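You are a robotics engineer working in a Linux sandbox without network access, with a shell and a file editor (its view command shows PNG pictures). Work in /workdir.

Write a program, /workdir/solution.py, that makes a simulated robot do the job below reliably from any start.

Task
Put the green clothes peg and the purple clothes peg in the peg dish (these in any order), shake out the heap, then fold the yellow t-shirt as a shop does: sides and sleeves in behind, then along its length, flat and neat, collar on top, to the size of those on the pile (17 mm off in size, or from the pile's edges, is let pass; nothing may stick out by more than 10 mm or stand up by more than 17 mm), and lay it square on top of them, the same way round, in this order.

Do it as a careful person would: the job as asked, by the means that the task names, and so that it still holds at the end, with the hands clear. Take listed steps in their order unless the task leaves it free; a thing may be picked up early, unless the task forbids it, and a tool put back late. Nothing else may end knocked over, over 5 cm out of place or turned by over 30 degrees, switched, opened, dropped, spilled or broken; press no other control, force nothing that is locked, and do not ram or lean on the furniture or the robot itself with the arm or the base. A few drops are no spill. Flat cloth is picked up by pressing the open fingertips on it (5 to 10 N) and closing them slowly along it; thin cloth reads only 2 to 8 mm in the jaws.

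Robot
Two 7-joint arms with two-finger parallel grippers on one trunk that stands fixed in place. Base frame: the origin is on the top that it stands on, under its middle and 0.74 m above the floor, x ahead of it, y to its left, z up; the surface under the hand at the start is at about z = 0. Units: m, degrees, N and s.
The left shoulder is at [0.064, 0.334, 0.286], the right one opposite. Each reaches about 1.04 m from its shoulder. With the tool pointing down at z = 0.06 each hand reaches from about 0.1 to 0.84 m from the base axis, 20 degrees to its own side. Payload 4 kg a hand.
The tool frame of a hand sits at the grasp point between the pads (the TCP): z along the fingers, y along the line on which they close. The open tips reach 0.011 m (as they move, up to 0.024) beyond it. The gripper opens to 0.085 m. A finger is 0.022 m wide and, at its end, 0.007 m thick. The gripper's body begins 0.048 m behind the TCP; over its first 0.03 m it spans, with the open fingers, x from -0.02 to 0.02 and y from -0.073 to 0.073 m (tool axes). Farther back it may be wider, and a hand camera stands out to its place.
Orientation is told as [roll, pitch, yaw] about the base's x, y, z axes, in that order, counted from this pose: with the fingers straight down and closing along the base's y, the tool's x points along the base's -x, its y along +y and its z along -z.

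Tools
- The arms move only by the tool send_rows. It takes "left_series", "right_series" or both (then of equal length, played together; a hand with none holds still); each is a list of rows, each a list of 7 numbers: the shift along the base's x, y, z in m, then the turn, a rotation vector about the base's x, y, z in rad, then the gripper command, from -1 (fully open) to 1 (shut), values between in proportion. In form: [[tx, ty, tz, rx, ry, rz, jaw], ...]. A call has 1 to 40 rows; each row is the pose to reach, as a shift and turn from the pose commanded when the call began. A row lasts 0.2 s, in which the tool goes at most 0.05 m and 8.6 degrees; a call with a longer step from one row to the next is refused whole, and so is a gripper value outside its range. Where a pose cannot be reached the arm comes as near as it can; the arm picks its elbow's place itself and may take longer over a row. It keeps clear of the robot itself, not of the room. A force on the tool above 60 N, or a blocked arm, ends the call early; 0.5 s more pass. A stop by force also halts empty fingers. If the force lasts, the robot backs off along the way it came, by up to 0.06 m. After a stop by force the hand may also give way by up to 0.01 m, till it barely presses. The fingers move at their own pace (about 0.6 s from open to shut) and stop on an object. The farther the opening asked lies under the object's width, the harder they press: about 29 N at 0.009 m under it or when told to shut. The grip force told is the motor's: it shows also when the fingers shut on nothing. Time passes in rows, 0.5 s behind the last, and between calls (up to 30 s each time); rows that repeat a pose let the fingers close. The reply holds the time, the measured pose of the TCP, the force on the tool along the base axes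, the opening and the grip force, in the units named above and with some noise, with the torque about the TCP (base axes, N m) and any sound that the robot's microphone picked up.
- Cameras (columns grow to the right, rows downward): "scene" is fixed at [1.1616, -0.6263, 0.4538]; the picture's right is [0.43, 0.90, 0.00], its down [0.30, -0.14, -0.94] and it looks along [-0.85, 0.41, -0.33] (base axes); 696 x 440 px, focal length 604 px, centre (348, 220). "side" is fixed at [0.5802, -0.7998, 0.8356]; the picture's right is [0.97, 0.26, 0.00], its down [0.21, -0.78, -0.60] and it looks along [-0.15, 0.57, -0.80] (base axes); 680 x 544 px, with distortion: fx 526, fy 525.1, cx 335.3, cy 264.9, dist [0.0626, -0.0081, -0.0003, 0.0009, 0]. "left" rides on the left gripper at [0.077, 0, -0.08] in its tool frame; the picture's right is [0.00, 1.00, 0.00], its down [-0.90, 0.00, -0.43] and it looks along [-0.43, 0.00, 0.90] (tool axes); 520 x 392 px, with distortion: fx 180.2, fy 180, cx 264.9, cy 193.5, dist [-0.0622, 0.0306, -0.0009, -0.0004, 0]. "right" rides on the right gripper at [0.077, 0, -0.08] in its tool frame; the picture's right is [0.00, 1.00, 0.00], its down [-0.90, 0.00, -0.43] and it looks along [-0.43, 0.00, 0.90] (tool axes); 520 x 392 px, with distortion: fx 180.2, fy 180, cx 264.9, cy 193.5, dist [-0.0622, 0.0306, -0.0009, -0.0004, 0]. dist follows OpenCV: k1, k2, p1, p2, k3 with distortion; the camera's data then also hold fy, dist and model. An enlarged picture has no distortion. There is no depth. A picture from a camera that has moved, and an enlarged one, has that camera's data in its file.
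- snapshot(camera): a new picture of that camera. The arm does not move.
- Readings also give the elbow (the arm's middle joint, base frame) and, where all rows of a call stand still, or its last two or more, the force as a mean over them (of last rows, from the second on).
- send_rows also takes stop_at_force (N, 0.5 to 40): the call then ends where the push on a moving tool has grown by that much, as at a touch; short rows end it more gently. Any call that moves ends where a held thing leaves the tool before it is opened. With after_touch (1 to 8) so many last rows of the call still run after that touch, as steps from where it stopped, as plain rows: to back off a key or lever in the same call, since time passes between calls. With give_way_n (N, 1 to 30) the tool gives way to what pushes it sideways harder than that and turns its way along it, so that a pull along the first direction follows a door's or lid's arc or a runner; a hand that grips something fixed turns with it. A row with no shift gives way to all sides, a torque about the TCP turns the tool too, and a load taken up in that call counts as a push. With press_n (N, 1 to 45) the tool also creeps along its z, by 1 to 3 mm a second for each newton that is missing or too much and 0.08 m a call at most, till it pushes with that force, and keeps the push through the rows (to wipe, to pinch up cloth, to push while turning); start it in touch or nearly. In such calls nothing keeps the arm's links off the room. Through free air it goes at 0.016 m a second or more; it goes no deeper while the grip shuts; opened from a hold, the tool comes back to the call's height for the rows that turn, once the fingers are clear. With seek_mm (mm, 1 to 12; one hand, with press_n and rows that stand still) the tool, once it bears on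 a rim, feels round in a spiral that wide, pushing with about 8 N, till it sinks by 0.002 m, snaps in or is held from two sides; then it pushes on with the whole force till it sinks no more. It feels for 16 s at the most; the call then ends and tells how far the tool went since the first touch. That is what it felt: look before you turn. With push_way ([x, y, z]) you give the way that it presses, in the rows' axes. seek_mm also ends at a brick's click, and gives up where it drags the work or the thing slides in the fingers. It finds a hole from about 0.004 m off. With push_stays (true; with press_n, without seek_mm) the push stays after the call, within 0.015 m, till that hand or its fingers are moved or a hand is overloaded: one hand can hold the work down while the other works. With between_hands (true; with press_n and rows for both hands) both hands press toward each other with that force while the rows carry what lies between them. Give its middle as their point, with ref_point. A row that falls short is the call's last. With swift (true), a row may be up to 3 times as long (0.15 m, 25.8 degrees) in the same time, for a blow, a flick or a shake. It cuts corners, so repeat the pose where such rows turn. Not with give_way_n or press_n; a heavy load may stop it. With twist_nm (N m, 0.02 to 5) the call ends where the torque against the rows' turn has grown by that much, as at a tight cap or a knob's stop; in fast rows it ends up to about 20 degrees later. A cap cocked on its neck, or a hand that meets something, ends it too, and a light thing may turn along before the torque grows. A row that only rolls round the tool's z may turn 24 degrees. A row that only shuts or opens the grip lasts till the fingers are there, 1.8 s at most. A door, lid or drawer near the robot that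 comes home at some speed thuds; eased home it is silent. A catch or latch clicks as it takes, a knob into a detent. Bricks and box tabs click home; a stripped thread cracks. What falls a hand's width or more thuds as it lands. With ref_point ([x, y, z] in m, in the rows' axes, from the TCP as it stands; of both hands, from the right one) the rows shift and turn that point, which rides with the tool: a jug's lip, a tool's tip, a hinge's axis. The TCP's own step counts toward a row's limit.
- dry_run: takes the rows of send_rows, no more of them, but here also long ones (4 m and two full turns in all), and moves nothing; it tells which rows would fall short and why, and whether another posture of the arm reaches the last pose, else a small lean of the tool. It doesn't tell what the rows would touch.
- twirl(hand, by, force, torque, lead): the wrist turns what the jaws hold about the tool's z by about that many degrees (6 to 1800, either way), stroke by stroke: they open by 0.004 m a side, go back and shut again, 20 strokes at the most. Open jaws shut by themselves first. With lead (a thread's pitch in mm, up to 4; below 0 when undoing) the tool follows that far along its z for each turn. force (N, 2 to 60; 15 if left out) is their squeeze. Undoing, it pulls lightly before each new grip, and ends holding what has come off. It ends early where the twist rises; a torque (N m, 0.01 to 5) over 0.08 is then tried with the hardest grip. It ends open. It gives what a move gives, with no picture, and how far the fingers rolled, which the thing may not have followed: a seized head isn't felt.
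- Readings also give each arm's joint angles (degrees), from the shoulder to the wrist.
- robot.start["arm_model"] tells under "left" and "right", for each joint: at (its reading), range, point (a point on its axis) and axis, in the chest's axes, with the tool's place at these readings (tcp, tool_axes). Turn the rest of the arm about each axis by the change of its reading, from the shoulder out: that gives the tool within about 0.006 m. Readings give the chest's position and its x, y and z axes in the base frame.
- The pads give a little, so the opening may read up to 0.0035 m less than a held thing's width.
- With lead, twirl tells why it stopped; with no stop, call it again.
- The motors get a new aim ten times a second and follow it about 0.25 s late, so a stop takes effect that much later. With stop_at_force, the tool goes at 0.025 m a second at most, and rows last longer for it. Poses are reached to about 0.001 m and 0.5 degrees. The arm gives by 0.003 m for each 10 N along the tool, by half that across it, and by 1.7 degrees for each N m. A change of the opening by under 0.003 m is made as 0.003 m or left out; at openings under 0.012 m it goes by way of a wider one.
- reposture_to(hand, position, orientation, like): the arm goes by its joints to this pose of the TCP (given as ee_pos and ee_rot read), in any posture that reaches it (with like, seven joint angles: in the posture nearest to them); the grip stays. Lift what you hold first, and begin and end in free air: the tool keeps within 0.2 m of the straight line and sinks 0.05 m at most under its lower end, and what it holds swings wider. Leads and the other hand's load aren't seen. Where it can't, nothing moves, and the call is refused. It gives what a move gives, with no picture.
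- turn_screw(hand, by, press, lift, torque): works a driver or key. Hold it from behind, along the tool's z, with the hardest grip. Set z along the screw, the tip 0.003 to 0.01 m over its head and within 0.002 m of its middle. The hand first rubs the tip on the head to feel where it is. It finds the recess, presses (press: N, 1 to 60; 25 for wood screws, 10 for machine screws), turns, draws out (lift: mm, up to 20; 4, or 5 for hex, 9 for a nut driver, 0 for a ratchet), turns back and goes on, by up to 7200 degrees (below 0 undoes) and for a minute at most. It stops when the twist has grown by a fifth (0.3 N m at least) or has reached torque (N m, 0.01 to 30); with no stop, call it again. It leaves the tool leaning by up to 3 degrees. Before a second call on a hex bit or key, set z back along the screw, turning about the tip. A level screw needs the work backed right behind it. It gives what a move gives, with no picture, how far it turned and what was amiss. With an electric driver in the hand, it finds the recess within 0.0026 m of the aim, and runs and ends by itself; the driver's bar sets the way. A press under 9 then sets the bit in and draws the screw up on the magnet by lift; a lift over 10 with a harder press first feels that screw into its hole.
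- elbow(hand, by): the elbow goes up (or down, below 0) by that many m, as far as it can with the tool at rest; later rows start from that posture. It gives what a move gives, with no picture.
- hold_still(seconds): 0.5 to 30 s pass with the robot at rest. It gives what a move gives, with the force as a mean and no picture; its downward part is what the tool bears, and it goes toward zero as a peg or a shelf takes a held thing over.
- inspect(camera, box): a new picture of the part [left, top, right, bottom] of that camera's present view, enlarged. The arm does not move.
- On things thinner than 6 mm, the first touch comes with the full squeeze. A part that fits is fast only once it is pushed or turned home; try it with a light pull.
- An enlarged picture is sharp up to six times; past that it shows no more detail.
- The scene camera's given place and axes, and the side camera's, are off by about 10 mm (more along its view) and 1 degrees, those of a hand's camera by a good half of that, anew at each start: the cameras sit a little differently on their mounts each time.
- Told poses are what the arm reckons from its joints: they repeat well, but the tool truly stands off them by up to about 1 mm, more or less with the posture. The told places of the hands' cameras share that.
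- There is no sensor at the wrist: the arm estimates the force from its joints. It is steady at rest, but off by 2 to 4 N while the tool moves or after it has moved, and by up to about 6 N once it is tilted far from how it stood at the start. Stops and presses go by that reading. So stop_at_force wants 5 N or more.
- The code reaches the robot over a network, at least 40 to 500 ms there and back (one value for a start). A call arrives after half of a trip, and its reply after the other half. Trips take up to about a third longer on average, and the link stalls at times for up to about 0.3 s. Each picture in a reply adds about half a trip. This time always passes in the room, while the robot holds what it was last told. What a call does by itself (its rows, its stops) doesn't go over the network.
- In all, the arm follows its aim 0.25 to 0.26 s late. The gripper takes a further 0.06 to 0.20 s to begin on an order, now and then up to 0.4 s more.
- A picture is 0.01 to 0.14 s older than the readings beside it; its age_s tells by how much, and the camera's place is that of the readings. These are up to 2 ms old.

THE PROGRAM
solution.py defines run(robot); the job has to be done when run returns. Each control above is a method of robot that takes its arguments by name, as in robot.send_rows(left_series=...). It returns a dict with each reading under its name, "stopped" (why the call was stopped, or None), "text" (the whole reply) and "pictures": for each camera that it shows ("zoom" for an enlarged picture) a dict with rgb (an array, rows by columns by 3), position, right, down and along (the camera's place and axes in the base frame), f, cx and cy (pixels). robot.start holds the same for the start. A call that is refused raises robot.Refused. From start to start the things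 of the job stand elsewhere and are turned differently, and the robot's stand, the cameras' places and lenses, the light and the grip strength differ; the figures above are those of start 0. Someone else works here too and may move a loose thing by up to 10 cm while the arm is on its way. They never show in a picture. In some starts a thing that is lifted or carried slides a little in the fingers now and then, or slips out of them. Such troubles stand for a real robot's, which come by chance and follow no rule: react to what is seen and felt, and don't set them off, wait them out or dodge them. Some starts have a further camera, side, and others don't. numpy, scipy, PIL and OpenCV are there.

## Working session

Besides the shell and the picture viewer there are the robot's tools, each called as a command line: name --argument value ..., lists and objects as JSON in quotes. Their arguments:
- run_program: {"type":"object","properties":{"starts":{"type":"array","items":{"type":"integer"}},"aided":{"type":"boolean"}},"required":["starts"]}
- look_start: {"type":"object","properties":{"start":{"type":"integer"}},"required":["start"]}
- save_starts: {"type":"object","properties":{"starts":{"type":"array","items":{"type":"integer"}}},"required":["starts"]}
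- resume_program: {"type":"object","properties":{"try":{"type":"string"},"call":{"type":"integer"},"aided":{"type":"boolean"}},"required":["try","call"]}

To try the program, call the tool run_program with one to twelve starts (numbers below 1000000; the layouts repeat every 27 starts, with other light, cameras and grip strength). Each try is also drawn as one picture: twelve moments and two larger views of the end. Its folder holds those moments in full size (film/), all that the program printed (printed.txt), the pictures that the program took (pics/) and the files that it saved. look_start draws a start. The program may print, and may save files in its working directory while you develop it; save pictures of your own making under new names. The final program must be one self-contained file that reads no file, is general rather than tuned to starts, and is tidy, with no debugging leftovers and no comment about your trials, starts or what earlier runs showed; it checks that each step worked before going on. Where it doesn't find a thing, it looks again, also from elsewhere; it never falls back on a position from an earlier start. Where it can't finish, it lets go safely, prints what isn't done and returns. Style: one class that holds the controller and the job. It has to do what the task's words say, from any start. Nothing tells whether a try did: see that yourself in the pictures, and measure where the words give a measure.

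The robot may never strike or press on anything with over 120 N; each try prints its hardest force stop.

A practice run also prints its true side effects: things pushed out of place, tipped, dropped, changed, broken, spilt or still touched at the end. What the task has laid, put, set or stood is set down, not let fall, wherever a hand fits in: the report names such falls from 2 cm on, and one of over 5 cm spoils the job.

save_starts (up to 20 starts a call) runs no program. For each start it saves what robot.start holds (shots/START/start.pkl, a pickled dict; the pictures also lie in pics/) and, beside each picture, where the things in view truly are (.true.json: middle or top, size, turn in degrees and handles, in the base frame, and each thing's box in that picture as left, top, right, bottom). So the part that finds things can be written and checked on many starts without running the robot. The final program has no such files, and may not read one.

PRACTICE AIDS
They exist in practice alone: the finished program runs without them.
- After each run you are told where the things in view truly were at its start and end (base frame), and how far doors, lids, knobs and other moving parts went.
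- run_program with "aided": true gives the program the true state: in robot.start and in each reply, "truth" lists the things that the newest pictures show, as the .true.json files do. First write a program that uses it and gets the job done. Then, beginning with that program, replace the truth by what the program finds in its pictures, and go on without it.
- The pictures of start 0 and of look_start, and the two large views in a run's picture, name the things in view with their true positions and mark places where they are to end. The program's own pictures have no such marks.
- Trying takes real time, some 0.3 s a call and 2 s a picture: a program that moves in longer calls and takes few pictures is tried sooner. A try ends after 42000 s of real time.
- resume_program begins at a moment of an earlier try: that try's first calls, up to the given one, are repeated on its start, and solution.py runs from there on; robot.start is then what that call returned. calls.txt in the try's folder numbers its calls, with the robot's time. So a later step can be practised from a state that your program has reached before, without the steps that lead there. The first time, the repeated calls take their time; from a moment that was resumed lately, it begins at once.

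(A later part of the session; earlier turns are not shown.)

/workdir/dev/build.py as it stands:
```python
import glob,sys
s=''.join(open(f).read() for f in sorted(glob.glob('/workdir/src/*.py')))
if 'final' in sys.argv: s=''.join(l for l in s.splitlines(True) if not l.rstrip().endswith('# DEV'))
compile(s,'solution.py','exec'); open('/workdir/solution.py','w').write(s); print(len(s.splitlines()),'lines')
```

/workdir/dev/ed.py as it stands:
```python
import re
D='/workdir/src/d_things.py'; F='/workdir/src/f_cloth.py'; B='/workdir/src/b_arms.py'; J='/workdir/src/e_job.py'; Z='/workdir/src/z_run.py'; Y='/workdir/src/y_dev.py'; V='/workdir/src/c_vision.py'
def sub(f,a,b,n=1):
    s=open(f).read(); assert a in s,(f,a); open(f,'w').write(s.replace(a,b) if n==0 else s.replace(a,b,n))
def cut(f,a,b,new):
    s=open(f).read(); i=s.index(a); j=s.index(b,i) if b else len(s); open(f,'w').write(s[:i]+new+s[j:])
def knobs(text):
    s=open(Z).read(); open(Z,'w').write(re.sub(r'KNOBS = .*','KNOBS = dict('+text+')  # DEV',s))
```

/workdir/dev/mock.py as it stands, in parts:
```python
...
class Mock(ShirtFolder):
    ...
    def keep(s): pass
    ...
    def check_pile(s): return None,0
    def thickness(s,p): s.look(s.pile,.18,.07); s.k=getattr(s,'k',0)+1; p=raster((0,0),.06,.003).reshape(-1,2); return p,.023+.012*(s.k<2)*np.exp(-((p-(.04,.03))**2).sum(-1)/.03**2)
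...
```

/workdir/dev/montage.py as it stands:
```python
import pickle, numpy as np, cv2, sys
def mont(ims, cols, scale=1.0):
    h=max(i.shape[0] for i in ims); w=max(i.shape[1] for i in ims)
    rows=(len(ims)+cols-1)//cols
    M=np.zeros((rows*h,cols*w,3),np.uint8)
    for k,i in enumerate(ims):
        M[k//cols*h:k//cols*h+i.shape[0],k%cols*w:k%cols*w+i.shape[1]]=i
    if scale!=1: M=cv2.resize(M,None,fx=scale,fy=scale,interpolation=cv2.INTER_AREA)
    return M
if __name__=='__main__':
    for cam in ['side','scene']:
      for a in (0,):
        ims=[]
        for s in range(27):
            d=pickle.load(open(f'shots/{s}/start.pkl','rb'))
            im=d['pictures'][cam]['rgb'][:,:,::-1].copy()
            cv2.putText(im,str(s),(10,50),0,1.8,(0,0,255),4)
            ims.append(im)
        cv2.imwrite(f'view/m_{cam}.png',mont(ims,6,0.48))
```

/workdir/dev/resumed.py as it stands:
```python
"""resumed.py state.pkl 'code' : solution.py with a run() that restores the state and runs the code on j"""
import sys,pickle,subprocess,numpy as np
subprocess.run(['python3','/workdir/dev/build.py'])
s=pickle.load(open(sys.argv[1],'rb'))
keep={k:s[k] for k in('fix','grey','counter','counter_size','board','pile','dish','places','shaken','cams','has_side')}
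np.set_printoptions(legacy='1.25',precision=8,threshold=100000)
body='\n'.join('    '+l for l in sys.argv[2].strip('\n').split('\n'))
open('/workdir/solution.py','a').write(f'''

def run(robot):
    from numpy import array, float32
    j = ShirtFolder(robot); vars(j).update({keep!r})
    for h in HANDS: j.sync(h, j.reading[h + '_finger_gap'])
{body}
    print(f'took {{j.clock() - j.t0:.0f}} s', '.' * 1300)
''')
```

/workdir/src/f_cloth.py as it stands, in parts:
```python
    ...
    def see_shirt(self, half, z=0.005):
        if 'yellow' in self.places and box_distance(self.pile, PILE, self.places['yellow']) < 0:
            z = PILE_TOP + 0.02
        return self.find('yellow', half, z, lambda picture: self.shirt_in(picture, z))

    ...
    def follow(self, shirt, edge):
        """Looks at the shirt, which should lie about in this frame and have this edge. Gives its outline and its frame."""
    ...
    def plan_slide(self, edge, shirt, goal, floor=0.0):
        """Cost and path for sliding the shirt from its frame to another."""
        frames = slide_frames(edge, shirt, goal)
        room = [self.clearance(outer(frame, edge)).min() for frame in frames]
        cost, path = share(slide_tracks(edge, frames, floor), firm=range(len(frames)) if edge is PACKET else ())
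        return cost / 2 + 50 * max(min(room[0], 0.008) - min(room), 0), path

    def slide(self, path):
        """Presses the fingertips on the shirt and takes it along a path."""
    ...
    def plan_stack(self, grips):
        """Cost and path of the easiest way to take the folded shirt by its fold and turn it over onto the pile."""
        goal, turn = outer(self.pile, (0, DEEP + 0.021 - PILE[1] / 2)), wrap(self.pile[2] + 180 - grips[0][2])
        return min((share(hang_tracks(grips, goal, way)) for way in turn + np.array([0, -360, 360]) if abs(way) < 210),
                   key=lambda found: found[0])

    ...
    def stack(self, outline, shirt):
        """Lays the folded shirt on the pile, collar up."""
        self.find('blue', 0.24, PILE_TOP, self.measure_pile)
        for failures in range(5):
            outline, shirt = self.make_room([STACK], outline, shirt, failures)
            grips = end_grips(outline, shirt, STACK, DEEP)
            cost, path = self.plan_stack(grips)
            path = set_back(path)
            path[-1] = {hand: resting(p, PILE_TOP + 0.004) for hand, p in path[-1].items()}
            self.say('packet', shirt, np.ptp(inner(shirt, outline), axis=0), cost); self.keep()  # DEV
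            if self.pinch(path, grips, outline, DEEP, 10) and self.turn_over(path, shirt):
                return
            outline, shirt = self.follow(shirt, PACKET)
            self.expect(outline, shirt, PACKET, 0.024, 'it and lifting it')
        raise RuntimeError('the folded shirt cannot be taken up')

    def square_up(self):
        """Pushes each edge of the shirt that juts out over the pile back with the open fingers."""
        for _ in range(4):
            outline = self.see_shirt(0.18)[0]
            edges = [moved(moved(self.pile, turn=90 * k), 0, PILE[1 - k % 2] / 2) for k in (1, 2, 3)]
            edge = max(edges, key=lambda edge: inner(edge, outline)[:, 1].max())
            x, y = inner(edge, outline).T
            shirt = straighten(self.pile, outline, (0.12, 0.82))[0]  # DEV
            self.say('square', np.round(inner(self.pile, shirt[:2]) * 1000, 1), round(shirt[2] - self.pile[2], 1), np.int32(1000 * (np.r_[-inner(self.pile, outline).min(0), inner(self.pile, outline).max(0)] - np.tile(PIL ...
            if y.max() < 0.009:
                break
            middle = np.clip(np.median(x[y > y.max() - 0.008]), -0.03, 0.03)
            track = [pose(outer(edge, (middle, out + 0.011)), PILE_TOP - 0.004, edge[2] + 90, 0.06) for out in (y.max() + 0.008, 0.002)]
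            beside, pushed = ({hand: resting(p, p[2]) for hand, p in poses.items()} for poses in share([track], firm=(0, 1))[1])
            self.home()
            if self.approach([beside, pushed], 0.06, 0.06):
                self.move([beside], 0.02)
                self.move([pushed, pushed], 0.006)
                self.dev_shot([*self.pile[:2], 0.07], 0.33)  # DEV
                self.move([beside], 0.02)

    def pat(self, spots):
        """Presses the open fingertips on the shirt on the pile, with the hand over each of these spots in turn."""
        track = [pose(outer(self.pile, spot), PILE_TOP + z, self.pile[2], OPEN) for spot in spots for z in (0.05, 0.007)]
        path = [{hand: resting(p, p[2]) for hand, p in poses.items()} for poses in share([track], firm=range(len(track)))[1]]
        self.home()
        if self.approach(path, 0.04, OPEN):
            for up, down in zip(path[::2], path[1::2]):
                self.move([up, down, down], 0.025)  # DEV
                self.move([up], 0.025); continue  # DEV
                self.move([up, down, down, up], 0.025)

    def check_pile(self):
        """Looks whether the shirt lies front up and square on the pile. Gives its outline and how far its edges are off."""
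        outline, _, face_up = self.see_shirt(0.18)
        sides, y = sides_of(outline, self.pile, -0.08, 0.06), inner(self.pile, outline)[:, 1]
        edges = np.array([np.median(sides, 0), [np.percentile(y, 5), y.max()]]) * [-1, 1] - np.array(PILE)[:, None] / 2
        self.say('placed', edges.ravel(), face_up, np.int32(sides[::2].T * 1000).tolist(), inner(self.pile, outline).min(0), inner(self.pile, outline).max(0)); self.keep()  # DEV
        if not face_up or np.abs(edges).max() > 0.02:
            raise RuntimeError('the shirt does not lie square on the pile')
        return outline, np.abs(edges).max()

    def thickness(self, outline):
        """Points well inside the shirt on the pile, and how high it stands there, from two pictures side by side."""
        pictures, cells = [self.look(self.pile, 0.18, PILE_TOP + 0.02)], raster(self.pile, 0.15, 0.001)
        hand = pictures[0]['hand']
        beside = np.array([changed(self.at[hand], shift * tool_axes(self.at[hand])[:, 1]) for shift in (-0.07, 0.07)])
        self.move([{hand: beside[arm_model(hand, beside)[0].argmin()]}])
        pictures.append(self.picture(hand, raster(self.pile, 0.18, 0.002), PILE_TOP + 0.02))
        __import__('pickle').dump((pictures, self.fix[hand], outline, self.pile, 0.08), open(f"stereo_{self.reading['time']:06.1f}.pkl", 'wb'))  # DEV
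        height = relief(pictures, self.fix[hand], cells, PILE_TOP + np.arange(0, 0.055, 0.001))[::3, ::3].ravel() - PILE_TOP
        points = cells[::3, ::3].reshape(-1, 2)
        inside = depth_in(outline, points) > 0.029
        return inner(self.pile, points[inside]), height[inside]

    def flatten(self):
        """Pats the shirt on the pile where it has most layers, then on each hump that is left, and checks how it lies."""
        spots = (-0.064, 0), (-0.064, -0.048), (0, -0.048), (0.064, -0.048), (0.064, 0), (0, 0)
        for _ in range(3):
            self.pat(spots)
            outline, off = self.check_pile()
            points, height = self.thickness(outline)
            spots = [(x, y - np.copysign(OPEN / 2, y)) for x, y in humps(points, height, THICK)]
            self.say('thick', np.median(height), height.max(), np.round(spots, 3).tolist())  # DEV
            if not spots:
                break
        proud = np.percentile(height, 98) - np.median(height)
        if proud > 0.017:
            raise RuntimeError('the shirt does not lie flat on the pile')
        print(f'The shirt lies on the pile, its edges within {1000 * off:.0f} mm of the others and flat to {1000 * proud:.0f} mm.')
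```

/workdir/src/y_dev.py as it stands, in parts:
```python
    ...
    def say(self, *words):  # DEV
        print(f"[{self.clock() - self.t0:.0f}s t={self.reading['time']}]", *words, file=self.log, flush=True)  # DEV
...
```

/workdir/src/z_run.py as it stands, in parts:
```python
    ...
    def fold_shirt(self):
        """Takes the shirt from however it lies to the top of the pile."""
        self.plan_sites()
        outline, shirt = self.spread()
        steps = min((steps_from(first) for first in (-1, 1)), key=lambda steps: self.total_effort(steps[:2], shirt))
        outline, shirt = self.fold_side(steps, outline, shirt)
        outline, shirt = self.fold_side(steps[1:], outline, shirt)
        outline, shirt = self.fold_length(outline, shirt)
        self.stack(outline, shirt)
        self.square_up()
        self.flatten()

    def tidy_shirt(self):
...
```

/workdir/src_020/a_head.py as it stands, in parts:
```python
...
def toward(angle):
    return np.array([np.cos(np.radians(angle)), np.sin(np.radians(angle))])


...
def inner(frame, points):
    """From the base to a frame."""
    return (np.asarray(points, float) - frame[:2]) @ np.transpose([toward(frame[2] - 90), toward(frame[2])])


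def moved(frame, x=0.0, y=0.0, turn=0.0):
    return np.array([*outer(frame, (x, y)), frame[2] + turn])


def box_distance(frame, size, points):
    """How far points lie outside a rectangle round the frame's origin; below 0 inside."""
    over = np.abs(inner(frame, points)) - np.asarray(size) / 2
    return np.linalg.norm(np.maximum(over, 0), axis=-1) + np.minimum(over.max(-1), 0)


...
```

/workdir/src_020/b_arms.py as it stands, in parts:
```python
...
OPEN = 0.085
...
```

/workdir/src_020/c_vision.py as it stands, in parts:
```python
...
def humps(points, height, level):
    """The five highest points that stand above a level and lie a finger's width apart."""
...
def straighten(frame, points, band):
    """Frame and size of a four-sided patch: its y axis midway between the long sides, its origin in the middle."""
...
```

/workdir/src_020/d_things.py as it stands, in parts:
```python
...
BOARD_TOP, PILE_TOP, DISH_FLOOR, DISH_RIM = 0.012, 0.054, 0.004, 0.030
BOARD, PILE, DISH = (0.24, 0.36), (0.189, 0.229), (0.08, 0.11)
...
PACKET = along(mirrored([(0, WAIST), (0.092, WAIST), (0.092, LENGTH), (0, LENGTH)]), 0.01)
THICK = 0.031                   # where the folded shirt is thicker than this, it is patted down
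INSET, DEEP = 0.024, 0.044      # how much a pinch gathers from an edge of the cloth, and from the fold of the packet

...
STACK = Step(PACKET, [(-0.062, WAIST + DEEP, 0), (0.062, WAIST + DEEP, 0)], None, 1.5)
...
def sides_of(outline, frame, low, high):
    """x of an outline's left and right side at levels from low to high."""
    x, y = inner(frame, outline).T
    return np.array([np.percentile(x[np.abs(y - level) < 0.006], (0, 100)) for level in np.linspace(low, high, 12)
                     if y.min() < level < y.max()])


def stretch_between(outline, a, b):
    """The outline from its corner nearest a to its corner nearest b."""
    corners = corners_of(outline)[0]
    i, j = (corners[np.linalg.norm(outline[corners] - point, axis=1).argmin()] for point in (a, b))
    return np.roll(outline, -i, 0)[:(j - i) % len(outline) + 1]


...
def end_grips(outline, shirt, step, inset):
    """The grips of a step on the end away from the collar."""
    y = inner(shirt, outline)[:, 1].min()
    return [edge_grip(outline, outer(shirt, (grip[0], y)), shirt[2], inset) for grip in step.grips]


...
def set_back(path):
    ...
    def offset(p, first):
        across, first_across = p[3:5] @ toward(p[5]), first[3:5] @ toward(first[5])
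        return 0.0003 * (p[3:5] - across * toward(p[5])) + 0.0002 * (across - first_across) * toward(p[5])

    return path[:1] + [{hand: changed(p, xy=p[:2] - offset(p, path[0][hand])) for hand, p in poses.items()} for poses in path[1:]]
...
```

resume_program --try "020_start50" --call 232 --aided true

```text
start 50: the program ran to its end; ended at 603 s after 129 calls; force stops 0; side effects: none; picture: runs/022_start50/film.png
truly, at the start (base frame, m): green clothes peg middle [0.378, -0.307, 0.021], turned 0.0 degrees; peg dish top [0.53, -0.307, 0.016], turned 180.0 degrees; purple clothes peg middle [0.428, -0.307, 0.021], turned 0.0 degrees; yellow t-shirt middle [0.428, 0.243, 0.032], its own corners (two of the hem, then the upper outer ends) [[0.425, 0.163, 0.001], [0.424, 0.236, 0.001], [0.531, 0.283, 0.001], [0.346, 0.195, 0.001]], the middle of its top edge [0.459, 0.324, 0.005], 21% lying open; peg dish middle [0.53, -0.307, 0.027], turned 0.0 degrees; laundry board middle [0.474, -0.177, 0.006], turned 0.0 degrees; folded blue t-shirt middle [0.476, -0.126, 0.043], turned 0.0 degrees; folded red t-shirt middle [0.475, -0.118, 0.022], turned -1.0 degrees
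truly, at the end (base frame, m): green clothes peg middle [0.53, -0.322, 0.025], turned -88.0 degrees; peg dish top [0.53, -0.306, 0.016], turned 180.0 degrees; purple clothes peg middle [0.53, -0.29, 0.025], turned -89.0 degrees; yellow t-shirt middle [0.486, -0.142, 0.066], its own corners (two of the hem, then the upper outer ends) [[0.447, -0.065, 0.055], [0.566, -0.063, 0.056], [0.453, -0.1, 0.064], [0.536, -0.099, 0.069]], the middle of its top edge [0.491, -0.012, 0.055], 30% lying open; peg dish middle [0.53, -0.306, 0.027], turned 0.0 degrees; folded blue t-shirt middle [0.476, -0.126, 0.043], turned 0.0 degrees; laundry board middle [0.474, -0.177, 0.006], turned 0.0 degrees; folded red t-shirt middle [0.475, -0.118, 0.022], turned -1.0 degrees
The shirt lies on the pile, its edges within 13 mm of the others and flat to 7 mm.
took 1854 s ....................................................................................................................................................................................................................................................................................................................................................................................................................................................................................................................................................................................................................................................................................................................................................................................................................................................................................................................................................................................................................................................................................................................................................................................................................................................................................................................................................
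```

```bash
cd /workdir; sed 's/  */ /g' runs/022_start50/log.txt | grep -v -E ' pat | go |BLUE' | cut -c1-230; cd dev; python3 rev.py 022_start50 a,side,scene 440 500
```

```text
[29s t=445.5] TRUTH {'centre': [0.487, -0.141, 0.069], 'corners': [[0.562, -0.225, 0.081], [0.586, -0.044, 0.055], [0.414, -0.019, 0.06], [0.398, -0.228, 0.065]], 'top_z': 0.101, 'own_corners': [[0.448, -0.065, 0.055], [0.565, -0.
[32s t=445.5] square [12.3 3.8] -6.1 [-8 -4 19 6]
[134s t=469.7] square_up 4 r [0.61, -0.094, 0.05, 0.0, 0.0, 181.472, 0.06] F[0.6, 0.6, 1.4] g0.06 J[20, 52, -5, 70, 5, 57, -25]
[195s t=471.5] square_up 6 r [0.584, -0.095, 0.05, 0.0, 0.0, 181.472, 0.06] F[0.6, 1.8, 0.6] g0.06 J[20, 49, -5, 76, 5, 54, -26]
[204s t=471.5] TRUTH {'centre': [0.487, -0.141, 0.069], 'corners': [[0.562, -0.224, 0.082], [0.567, -0.029, 0.065], [0.413, -0.019, 0.06], [0.398, -0.228, 0.065]], 'top_z': 0.102, 'own_corners': [[0.448, -0.065, 0.055], [0.561, -0
[248s t=472.9] square_up 2 r [0.61, -0.094, 0.05, 0.0, 0.0, 181.472, 0.06] F[-0.1, 1.8, 0.8] g0.06 J[20, 52, -5, 70, 5, 57, -25]
[273s t=476.6] TRUTH {'centre': [0.487, -0.141, 0.069], 'corners': [[0.562, -0.224, 0.081], [0.577, -0.035, 0.059], [0.413, -0.019, 0.06], [0.398, -0.228, 0.065]], 'top_z': 0.102, 'own_corners': [[0.448, -0.065, 0.055], [0.563, -0
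[276s t=476.6] square [11.4 4.3] -5.0 [-8 -4 17 6]
[311s t=485.5] square_up 4 r [0.608, -0.095, 0.05, 0.0, 0.0, 181.472, 0.06] F[1.1, 2.3, 0.3] g0.06 J[23, 51, 0, 70, 0, 57, -21]
[358s t=487.1] square_up 5 r [0.584, -0.095, 0.05, 0.0, 0.0, 181.472, 0.06] F[0.5, 1.4, 0.5] g0.06 J[23, 49, 0, 76, 0, 54, -22]
[364s t=487.1] TRUTH {'centre': [0.487, -0.141, 0.069], 'corners': [[0.562, -0.224, 0.082], [0.568, -0.03, 0.064], [0.413, -0.019, 0.06], [0.398, -0.228, 0.065]], 'top_z': 0.102, 'own_corners': [[0.448, -0.065, 0.055], [0.56, -0.0
[413s t=488.5] square_up 2 r [0.608, -0.095, 0.05, 0.0, 0.0, 181.472, 0.06] F[1.6, 2.2, 0.6] g0.06 J[23, 51, 0, 70, 0, 57, -21]
[438s t=492.2] TRUTH {'centre': [0.487, -0.141, 0.069], 'corners': [[0.562, -0.224, 0.081], [0.577, -0.035, 0.059], [0.413, -0.019, 0.06], [0.398, -0.228, 0.065]], 'top_z': 0.102, 'own_corners': [[0.448, -0.065, 0.055], [0.562, -0
[441s t=492.2] square [11.2 4.3] -4.6 [-8 -4 17 6]
[477s t=501.3] square_up 4 r [0.608, -0.096, 0.05, 0.0, 0.0, 181.472, 0.06] F[0.6, 0.9, 2.6] g0.06 J[20, 52, -4, 70, 4, 57, -24]
[514s t=502.9] square_up 5 r [0.584, -0.097, 0.05, 0.0, 0.0, 181.472, 0.06] F[1.3, 0.9, 0.5] g0.06 J[21, 49, -4, 76, 4, 54, -25]
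[520s t=502.9] TRUTH {'centre': [0.487, -0.141, 0.069], 'corners': [[0.562, -0.224, 0.082], [0.568, -0.03, 0.063], [0.413, -0.019, 0.06], [0.398, -0.228, 0.065]], 'top_z': 0.102, 'own_corners': [[0.448, -0.065, 0.055], [0.561, -0.
[570s t=504.2] square_up 2 r [0.608, -0.096, 0.05, 0.0, 0.0, 181.472, 0.06] F[1.1, 0.4, 0.7] g0.06 J[20, 52, -4, 70, 4, 57, -24]
[591s t=508.0] TRUTH {'centre': [0.487, -0.141, 0.069], 'corners': [[0.562, -0.224, 0.081], [0.577, -0.035, 0.059], [0.413, -0.019, 0.06], [0.398, -0.228, 0.065]], 'top_z': 0.102, 'own_corners': [[0.448, -0.065, 0.055], [0.562, -0
[594s t=508.0] square [11.2 4.1] -4.6 [-8 -4 17 6]
[627s t=517.0] square_up 4 r [0.607, -0.096, 0.05, 0.0, 0.0, 181.472, 0.06] F[0.5, 0.4, 2.0] g0.06 J[20, 52, -5, 70, 4, 58, -24]
[669s t=518.6] square_up 5 r [0.584, -0.097, 0.05, 0.0, 0.0, 181.472, 0.06] F[1.5, 1.1, 1.9] g0.06 J[21, 49, -5, 75, 4, 55, -25]
[674s t=518.6] TRUTH {'centre': [0.487, -0.141, 0.069], 'corners': [[0.562, -0.224, 0.082], [0.568, -0.029, 0.063], [0.413, -0.019, 0.06], [0.398, -0.228, 0.065]], 'top_z': 0.102, 'own_corners': [[0.448, -0.065, 0.055], [0.561, -0
[713s t=519.9] square_up 2 r [0.607, -0.096, 0.05, 0.0, 0.0, 181.472, 0.06] F[1.6, 1.4, 1.7] g0.06 J[20, 52, -5, 70, 4, 58, -24]
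[1272s t=545.7] TRUTH {'centre': [0.486, -0.142, 0.066], 'corners': [[0.557, -0.242, 0.072], [0.586, -0.041, 0.048], [0.437, 0.001, 0.058], [0.396, -0.229, 0.061]], 'top_z': 0.088, 'own_corners': [[0.448, -0.065, 0.055], [0.565, -
[1274s t=545.7] placed [-0.0092 0.0121 0.0012 0.0071] True [[-86, -85, -85, -84, -85, -80], [93, 95, 103, 107, 111, 111]] [-0.0864 -0.1197] [0.1118 0.1216]
[1290s t=550.6] thickness 2 r [0.419, -0.053, 0.295, 7.979, -0.58, 175.842, 0.085] F[1.0, 2.5, 0.3] g0.0852 J[32, 17, -12, 87, 10, 71, -51]
[1298s t=551.7] thick 0.023 0.032999999999999995 [[0.058, -0.034], [-0.046, 0.02]]
[1507s t=568.3] TRUTH {'centre': [0.486, -0.142, 0.066], 'corners': [[0.557, -0.243, 0.071], [0.586, -0.041, 0.047], [0.437, 0.002, 0.059], [0.395, -0.228, 0.061]], 'top_z': 0.085, 'own_corners': [[0.448, -0.065, 0.055], [0.565, -
[1509s t=568.3] placed [-0.0094 0.0122 0.0032 0.0077] True [[-87, -87, -84, -84, -85, -79], [94, 96, 103, 108, 112, 111]] [-0.0878 -0.1215] [0.1122 0.1222]
[1527s t=573.9] thickness 2 r [0.419, -0.053, 0.295, 7.979, -0.58, 175.842, 0.085] F[1.3, 0.3, -0.7] g0.0852 J[34, 16, -8, 88, 8, 70, -49]
[1536s t=575.0] thick 0.025 0.031999999999999994 [[0.056, 0.002], [-0.043, 0.023]]
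[1804s t=592.3] TRUTH {'centre': [0.486, -0.142, 0.066], 'corners': [[0.557, -0.243, 0.071], [0.586, -0.041, 0.047], [0.437, 0.002, 0.059], [0.395, -0.228, 0.061]], 'top_z': 0.085, 'own_corners': [[0.447, -0.065, 0.055], [0.566, -
[1806s t=592.3] placed [-0.0094 0.0125 0.0036 0.0084] True [[-87, -87, -84, -84, -85, -80], [94, 96, 103, 108, 111, 111]] [-0.0881 -0.1209] [0.1122 0.1229]
[1828s t=597.9] thickness 2 r [0.419, -0.053, 0.295, 7.979, -0.58, 175.842, 0.085] F[0.6, 1.9, 0.2] g0.0852 J[35, 16, -8, 88, 8, 70, -49]
[1837s t=599.0] thick 0.024 0.030999999999999993 []
13
```

View /workdir/view/cat.png

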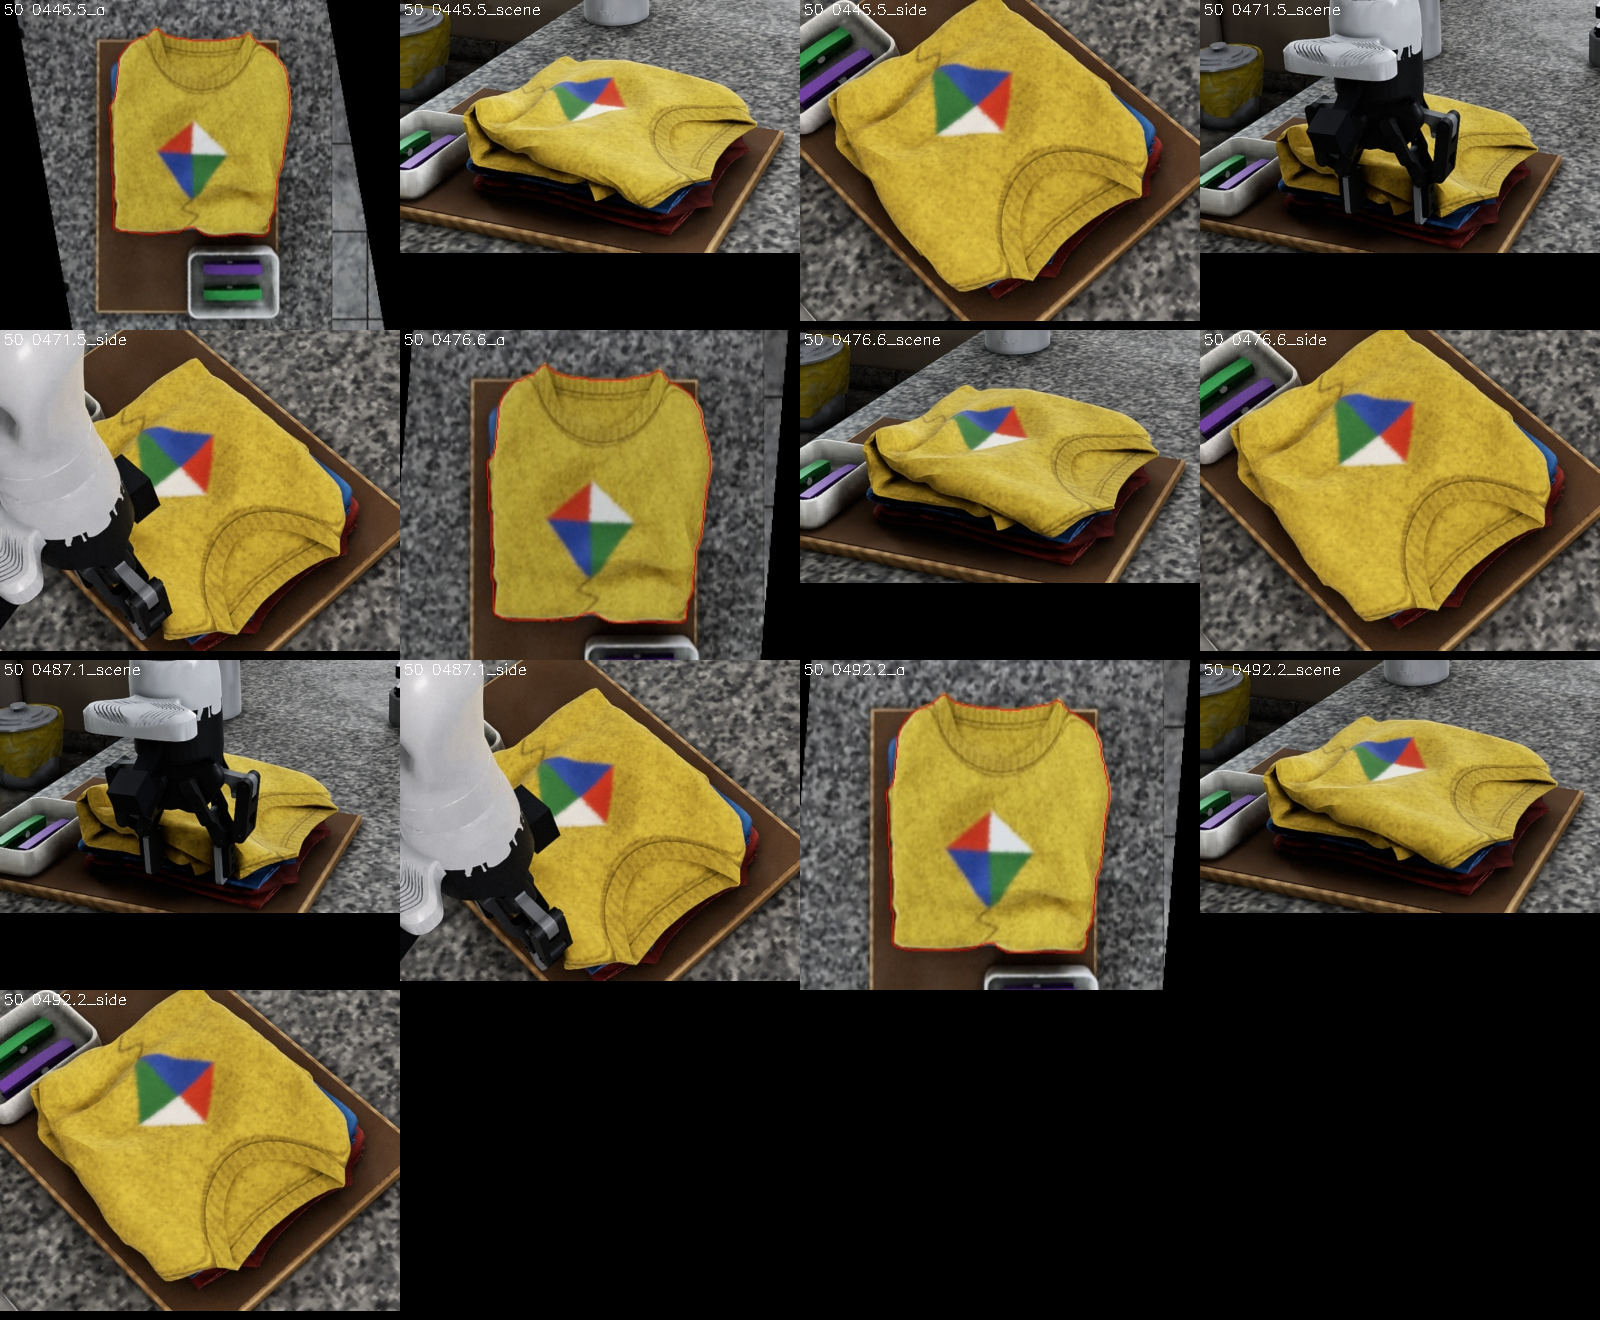

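```bash
cd /workdir/dev && python3 - <<'E'
from ed import *
cut(F,'    def square_up(self):','    def pat(self, spots):','''    def square_up(self):
        """Slides the shirt back if it juts out over the pile. The hand goes twice as far, as the cloth follows only in part."""
        for _ in range(2):
            outline = self.see_shirt(0.18)[0]
            shirt = straighten(self.pile, outline, (0.12, 0.82))[0]
            self.say('square', np.round(inner(self.pile, shirt[:2]) * 1000, 1), round(shirt[2] - self.pile[2], 1), np.int32(1000 * (np.r_[-inner(self.pile, outline).min(0), inner(self.pile, outline).max(0)] - np.tile(PILE, 2) / 2)))  # DEV
            if box_distance(self.pile, PILE, outline).max() < 0.012 or np.linalg.norm(shirt[:2] - self.pile[:2]) < 0.004:
                return
            frames = (moved(frame, *-PACKET.mean(0)) for frame in (shirt, 2 * self.pile - shirt))
            self.slide(self.plan_slide(PACKET, *frames, PILE_TOP)[1])

''')
E
cd .. && python3 dev/resumed.py runs/020_start50/state_478.pkl "
j.square_up()
j.pat([(-0.064, 0), (-0.064, -0.048), (0, -0.048), (0.064, -0.048), (0.064, 0), (0, 0)])
o,_=j.check_pile(); p,h=j.thickness(o); j.say('thick',np.median(h),h.max())"
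```

```text
1635 lines
```

resume_program --try "020_start50" --call 232 --aided true

```text
start 50: the program ran to its end; ended at 513 s after 48 calls; force stops 0; side effects: none; picture: runs/023_start50/film.png
truly, at the start (base frame, m): green clothes peg middle [0.378, -0.307, 0.021], turned 0.0 degrees; peg dish top [0.53, -0.307, 0.016], turned 180.0 degrees; purple clothes peg middle [0.428, -0.307, 0.021], turned 0.0 degrees; yellow t-shirt middle [0.428, 0.243, 0.032], its own corners (two of the hem, then the upper outer ends) [[0.425, 0.163, 0.001], [0.424, 0.236, 0.001], [0.531, 0.283, 0.001], [0.346, 0.195, 0.001]], the middle of its top edge [0.459, 0.324, 0.005], 21% lying open; peg dish middle [0.53, -0.307, 0.027], turned 0.0 degrees; laundry board middle [0.474, -0.177, 0.006], turned 0.0 degrees; folded blue t-shirt middle [0.476, -0.126, 0.043], turned 0.0 degrees; folded red t-shirt middle [0.475, -0.118, 0.022], turned -1.0 degrees
truly, at the end (base frame, m): green clothes peg middle [0.53, -0.322, 0.025], turned -88.0 degrees; peg dish top [0.53, -0.306, 0.016], turned 180.0 degrees; purple clothes peg middle [0.53, -0.29, 0.025], turned -89.0 degrees; yellow t-shirt middle [0.477, -0.147, 0.065], its own corners (two of the hem, then the upper outer ends) [[0.431, -0.075, 0.055], [0.552, -0.059, 0.057], [0.442, -0.111, 0.064], [0.516, -0.099, 0.065]], the middle of its top edge [0.463, -0.018, 0.055], 30% lying open; folded blue t-shirt middle [0.476, -0.126, 0.043], turned 0.0 degrees; folded red t-shirt middle [0.475, -0.118, 0.022], turned -1.0 degrees; laundry board middle [0.474, -0.177, 0.006], turned 0.0 degrees; peg dish middle [0.53, -0.306, 0.027], turned 0.0 degrees
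took 867 s ....................................................................................................................................................................................................................................................................................................................................................................................................................................................................................................................................................................................................................................................................................................................................................................................................................................................................................................................................................................................................................................................................................................................................................................................................................................................................................................................................................
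```

```bash
cd /workdir; sed 's/  */ /g' runs/023_start50/log.txt | grep -v -E ' pat | go |BLUE' | cut -c1-330; cd dev; python3 rev.py 023_start50 a,side,scene
```

```text
[26s t=446.1] TRUTH {'centre': [0.487, -0.141, 0.069], 'corners': [[0.562, -0.225, 0.081], [0.586, -0.044, 0.055], [0.414, -0.019, 0.06], [0.398, -0.228, 0.065]], 'top_z': 0.101, 'own_corners': [[0.448, -0.065, 0.055], [0.565, -0.065, 0.055], [0.454, -0.099, 0.067], [0.536, -0.102, 0.072]], 'lies_open': 0.28, 'neck': [0.493, -0.
[28s t=446.1] square [12.4 3.7] -6.0 [-8 -4 19 6]
[164s t=470.4] slide 5 r [0.49, -0.124, 0.058, 0.0, 0.0, 265.48, 0.085] F[-0.2, -0.7, 12.3] g0.0855 J[13, 40, -18, 97, 17, 44, 44]
[247s t=472.0] slide 5 r [0.465, -0.132, 0.058, 0.0, 0.0, 277.464, 0.085] F[4.2, 3.2, 7.9] g0.0861 J[11, 38, -21, 103, 20, 40, 52]
[305s t=473.6] slide 5 r [0.465, -0.132, 0.138, 0.0, 0.0, 277.464, 0.085] F[1.4, 1.9, -0.1] g0.0852 J[8, 31, -25, 99, 16, 52, 56]
[326s t=476.6] TRUTH {'centre': [0.477, -0.146, 0.068], 'corners': [[0.398, -0.243, 0.061], [0.56, -0.225, 0.088], [0.563, -0.03, 0.06], [0.388, -0.033, 0.064]], 'top_z': 0.102, 'own_corners': [[0.431, -0.077, 0.055], [0.552, -0.058, 0.057], [0.442, -0.112, 0.063], [0.514, -0.099, 0.065]], 'lies_open': 0.29, 'neck': [0.465, -0.0
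[329s t=476.6] square [ 0.1 -1.8] 0.5 [3 4 5 0]
[832s t=505.4] TRUTH {'centre': [0.477, -0.147, 0.065], 'corners': [[0.395, -0.245, 0.059], [0.56, -0.237, 0.072], [0.562, -0.03, 0.061], [0.387, -0.033, 0.064]], 'top_z': 0.088, 'own_corners': [[0.431, -0.075, 0.055], [0.552, -0.059, 0.057], [0.442, -0.111, 0.064], [0.516, -0.099, 0.065]], 'lies_open': 0.3, 'neck': [0.463, -0.0
[835s t=505.4] placed [0.0031 0.0014 0.0046 0.0009] True [[-90, -94, -95, -97, -98, -98], [93, 92, 94, 96, 97, 97]] [-0.0989 -0.1203] [0.0989 0.1154]
[858s t=511.3] thickness 2 r [0.419, -0.053, 0.295, 7.979, -0.58, 175.842, 0.085] F[0.9, 2.7, 0.3] g0.0852 J[32, 16, -11, 87, 9, 70, -50]
[867s t=512.4] thick 0.022 0.032999999999999995
9
```

View /workdir/view/cat.png

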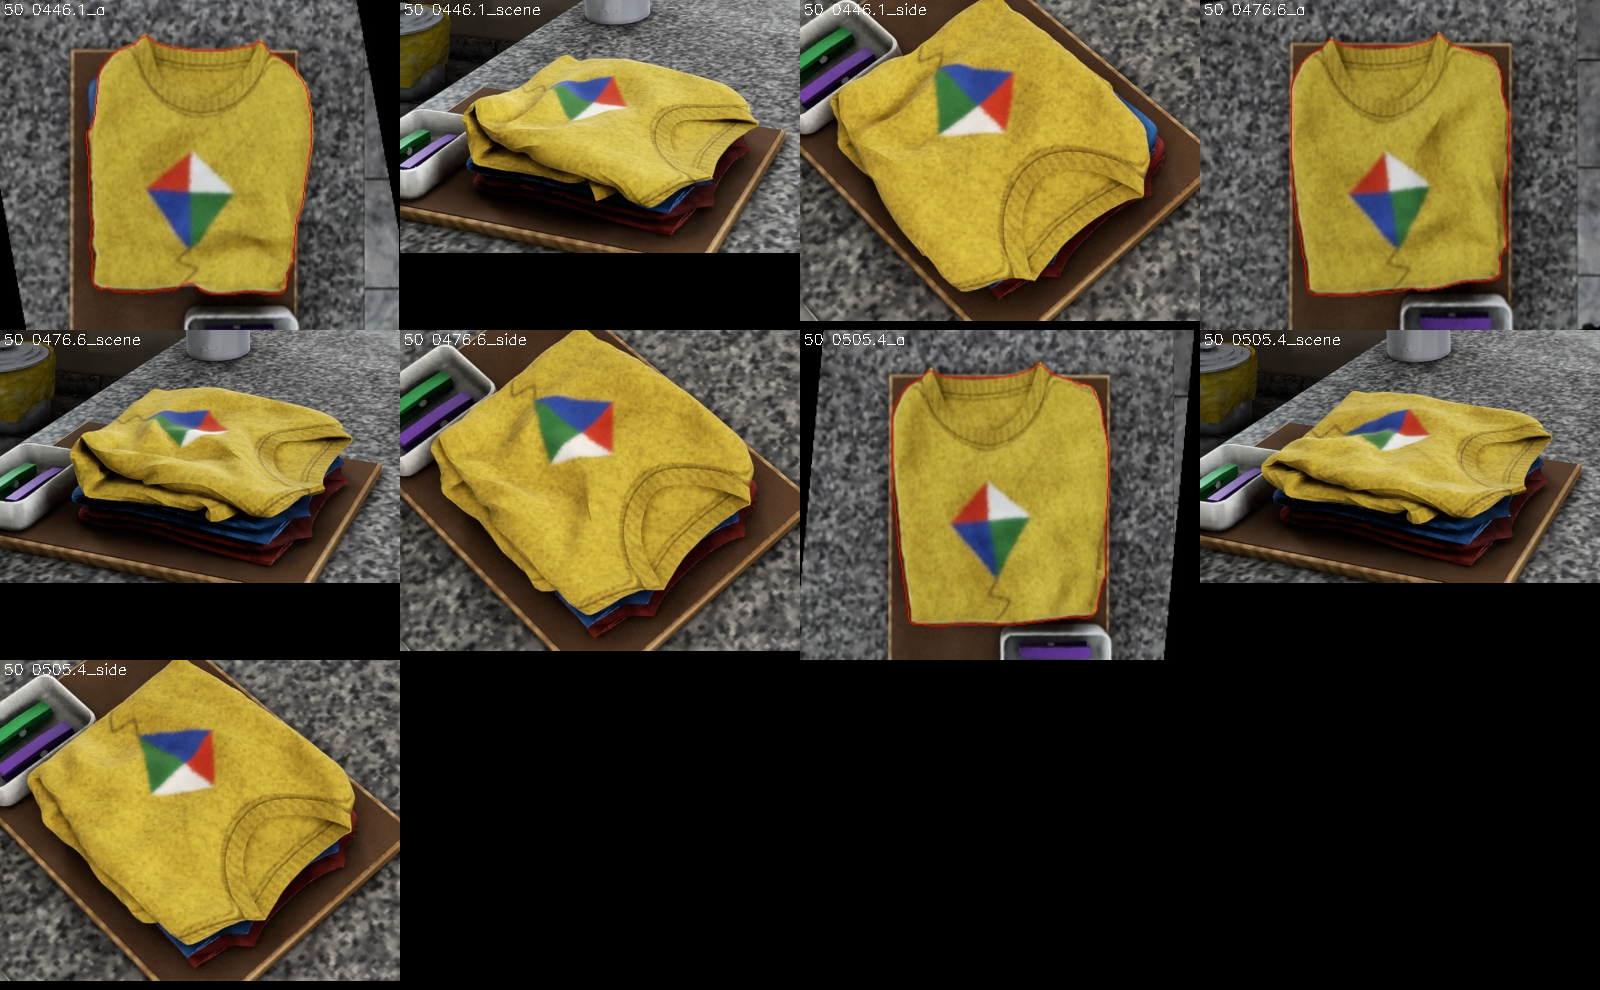

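```bash
cd /workdir/dev && python3 - <<'E'
from ed import *
cut(F,'    def square_up(self):','    def pat(self, spots):','''    def square_up(self, shirt):
        """Slides the shirt square onto the pile. The hand goes twice as far, as the upper layers give before all follow."""
        frames = (moved(frame, *-PACKET.mean(0)) for frame in (shirt, 2 * self.pile - shirt))
        self.slide(self.plan_slide(PACKET, *frames, PILE_TOP)[1])

''')
cut(F,'    def check_pile(self):','    def thickness(self, outline):','''    def check_pile(self):
        """Looks whether the shirt lies front up on the pile and has its size. Gives its outline and its frame."""
        outline, _, face_up = self.see_shirt(0.18)
        if not face_up or edges_off(self.pile, outline) > 0.045:
            raise RuntimeError('the shirt does not lie front up on the pile')
        shirt = straighten(self.pile, outline, (0.12, 0.82))[0]
        self.say('placed', np.int32(1000 * (np.r_[-inner(self.pile, outline).min(0), inner(self.pile, outline).max(0)] - np.tile(PILE, 2) / 2)), np.round(inner(self.pile, shirt[:2]) * 1000, 1), round(shirt[2] - self.pile[2], 1), np.int32(sides_of(outline, self.pile, -0.08, 0.06)[::2].T * 1000).tolist()); self.keep()  # DEV
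        if edges_off(shirt, outline) > 0.014:
            raise RuntimeError('the folded shirt is not of the size of the others')
        return outline, shirt

''')
cut(F,'    def flatten(self):',None,'''    def settle(self):
        """Pats the shirt on the pile flat, slides it square if it lies askew, and pats each hump that is left."""
        for slides_left in 2, 1, 0:
            self.pat(LAYERED)
            outline, shirt = self.check_pile()
            if not slides_left or edges_off(self.pile, outline) < max(0.0115, edges_off(shirt, outline) + 0.004):
                break
            self.square_up(shirt)
        for pats_left in 2, 1, 0:
            points, height = self.thickness(outline)
            spots = [(x, y - np.copysign(OPEN / 2, y)) for x, y in humps(points, height, THICK)]
            self.say('thick', np.median(height), height.max(), np.round(spots, 3).tolist())  # DEV
            if not (spots and pats_left):
                break
            self.pat(spots)
            outline, _ = self.check_pile()
        off, proud = edges_off(self.pile, outline), np.percentile(height, 98) - np.median(height)
        if off > 0.021 or proud > 0.017:
            raise RuntimeError('the shirt does not lie square and flat on the pile')
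        print(f'The shirt lies on the pile, its edges within {1000 * off:.0f} mm of the others and flat to {1000 * proud:.0f} mm.')
''')
sub(Z,'''        self.square_up()
        self.flatten()
''','''        self.settle()
''')
sub(D,'''INSET, DEEP =''','''# Where the open hand is put to pat the folded shirt down on its most layered parts, from its middle.
LAYERED = (-0.064, 0), (-0.064, -0.048), (0, -0.048), (0.064, -0.048), (0.064, 0), (0, 0)
INSET, DEEP =''')
sub(D,'''def stretch_between(''','''def edges_off(frame, outline):
    """How far the worst of an outline's four extremes lies from the edge of a pile in this frame."""
    points = inner(frame, outline)
    return np.abs(np.array([-points.min(0), points.max(0)]) - np.divide(PILE, 2)).max()


def stretch_between(''')
sub(D,'''        return 0.0003 * (p[3:5] - across * toward(p[5])) + 0.0002 * (across - first_across) * toward(p[5])
''','''        twist = (across - first_across) * np.interp(p[2], [0.06, 0.2], [0.00013, 0.00033])
        return 0.0003 * (p[3:5] - across * toward(p[5])) + twist * toward(p[5])
''')
sub(F,"DEEP + 0.021 - PILE[1] / 2","DEEP + 0.024 - PILE[1] / 2")
sub(F,'''            grips = end_grips(outline, shirt, STACK, DEEP)
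''','''            grips = end_grips(outline, moved(shirt, np.mean(np.percentile(inner(shirt, outline)[:, 0], (1, 99)))), STACK, DEEP)
''')
E
cd .. && python3 dev/build.py; cat dev/mock.py | head -120; grep -n "flatten\|check_pile" dev/*.py | head
```

```text
1643 lines
"""whole cloth flow on a kinematic stand-in with ideal outlines"""
from layouts import *
from fake import Fake
import io
HEAP=np.array([(-.014,-.02),(0.01,-.022),(.03,.0),(.04,-.07),(.12,-.075),(.16,-.06),(.17,-.012),(.218,-.01),(.214,.03),(.20,.07),(.16,.06),(.12,.11),(.06,.09),(.01,.04),(-.012,.02),(-.014,-.02)])
def clipx(P,lo,hi): return np.c_[np.clip(P[:,0],lo,hi),P[:,1]]
def ol(P,j):
    cells=raster(P.mean(0),.45,.001); m=np.zeros(cells.shape[:2],'u1'); cv2.fillPoly(m,[np.int32((P-cells[0,0])*1000)],1); return outline_of(largest((m>0)&j.on_counter(cells,-.012)),cells)
class Mock(ShirtFolder):
    def dev_start(s): s.variant=0; s.notes=[]; s.polys=[]; s.worst=0
    def say(s,*a): s.notes.append(a)
    def say_move(s,hands,short,n): pass
    def move(s,path,*a,**k):
        full=[dict(s.at)]
        for p in path: full.append({**full[-1],**p})
        e=strain(full).max()
        if e>0.018:
            import inspect; D=between(full); A={h:arm_model(h,np.array([d[h] for d in D])) for h in HANDS}; o=overlap(A['left'][1],A['right'][1]); q=(A['left'][0]+A['right'][0]+o).argmax()
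            s.notes.append(('STRAIN',inspect.stack()[1].function,'%d/%d l%.0f r%.0f o%.0f'%(q,len(D),A['left'][0][q]*1e3,A['right'][0][q]*1e3,o[q]*1e3)))
            if os.environ.get('V'): print(s.notes[-1],D[q])
        return super().move(path,*a,**k)
    def keep(s): pass
    def dev_shot(s,*a): pass
    def dev_frame(s,*a): pass
    def dev_stereo(s,*a): pass
    def find(s,*a): pass
    def picture(s,*a): pass
    def holds_cloth(s,h): return True
    def pinch(s,path,grips,*a): s.grips=grips; return super().pinch(path,grips,*a)
    def lies_as_seen(s,*a): return True
    def release(s,hands,way,z,*a):
        super().release(hands,way,z,*a)
        if a==(0.018,): s.P=outer(s.pile,CORNERS*PILE)
    def see_shirt(s,half,z=0): s.look(s.places['yellow'],half); o=ol(s.P,s); s.polys.append(s.P); return o,(stretch_between(o,*s.hem) if s.hem is not None else None),s.up
    def knob(s,a,b): return b
    def check_pile(s): return None,0
    def thickness(s,p): s.look(s.pile,.18,.07); s.k=getattr(s,'k',0)+1; p=raster((0,0),.06,.003).reshape(-1,2); return p,.023+.012*(s.k<2)*np.exp(-((p-(.04,.03))**2).sum(-1)/.03**2)
    def draw_out(s,step,path,site):
        super().draw_out(step,path,site); shake=step is DRAPE
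        if shake: s.P=outer(site,DRAPED); s.hem=outer(site,[(.17,.32),(-.17,.32)]); s.up=bool(np.linalg.norm(s.grips[0][:2])>np.linalg.norm(s.grips[1][:2]))
        else: s.F=moved(site,0,-INSET); s.P=outer(s.F,SHIRT); s.hem=None; s.up=False; s.n=[]
        return True
    def slide(s,path):
        super().slide(path); _,_,a,b=[n for n in s.notes if n[0]=='slide'][-1]; s.P=outer(b,inner(a,s.P)); s.F=moved(b,*inner(a,s.F[:2]),s.F[2]-a[2])
    def fetch(s,o,goal):
        p=s.places['yellow']; super().fetch(o,goal); d=(s.places['yellow']-p)*2; k=np.linalg.norm(s.P-s.grips[0][:2],axis=1)<.05; s.P=s.P+d*k[:,None]
    def fold(s,grips,crease,*a):
        r=super().fold(grips,crease,*a); x,y=inner(s.F,crease)
        if r and y>.1: s.P=outer(s.F,PACKET)
        elif r: s.n.append(int(np.sign(x))); s.P=outer(s.F,folded_in(*s.n))
        return r
def work(n):
    j=layout(n); m=Mock(Fake(n%27)); m.variant=n//27%6
    for k in('counter','counter_size','board','pile','dish'): setattr(m,k,getattr(j,k))
    C,D=j.heap[2:]; m.P=outer(np.array([*D,heading(C-D)+90]),HEAP); m.hem=None; m.up=False; m.places={'yellow':(C+D)/2}; t=time.time()
    m.home()
    try: m.fold_shirt(); end='ok'
    except RuntimeError as e: end=str(e)
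    out=[]
    for a in m.notes:
        if a[0]=='sites': out.append('S'+str([(float(c),int(s[2])) for c,s in a[1][:3]]))
        if a[0]=='lay': out.append('lay %.1f A%s'%(a[1],None if a[3] is None else int(a[3][2])))
        if a[0] in('fold','fetch'): out.append('%s %.1f'%a[:2])
        if a[0]=='slide': out.append('SLIDE %.1f'%a[1]+(' none' if a[3] is None else ' %dmm %ddeg'%(np.linalg.norm(outer(a[3],(0,.27))-outer(a[2],(0,.27)))*1e3,a[3][2]-a[2][2])))
        if a[0]=='effort': out.append('e%.1f'%a[1])
        if a[0]=='packet': out.append('Z %.1f'%a[3])
        if a[0] in('STRAIN','REFUSED'): out.append('%s!%s'%a[1:3])
    print(n,int(j.counter[2]),end,'%.0fs'%(time.time()-t),'T%.0f'%m.robot.t,' | '.join(out),flush=True)
    cols=[(255,0,0),(255,160,0),(255,255,0),(0,255,0),(0,255,255),(255,0,255)]
    return cv2.resize(draw(j,[(p,cols[i%6]) for i,p in enumerate(m.polys[1:])],[],str(n)),None,fx=1,fy=1)
if __name__=='__main__':
    from multiprocessing import Pool
    ns=[int(a) for a in sys.argv[1:]] or range(27)
    show(Pool(2).map(work,ns,1),min(5,len(ns)),1.3)
dev/e17.py:173:cut(F,"    def placed(self):",None,'''    def check_pile(self):
dev/e17.py:208:        self.check_pile()
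dev/mock.py:36:    def check_pile(s): return None,0
```

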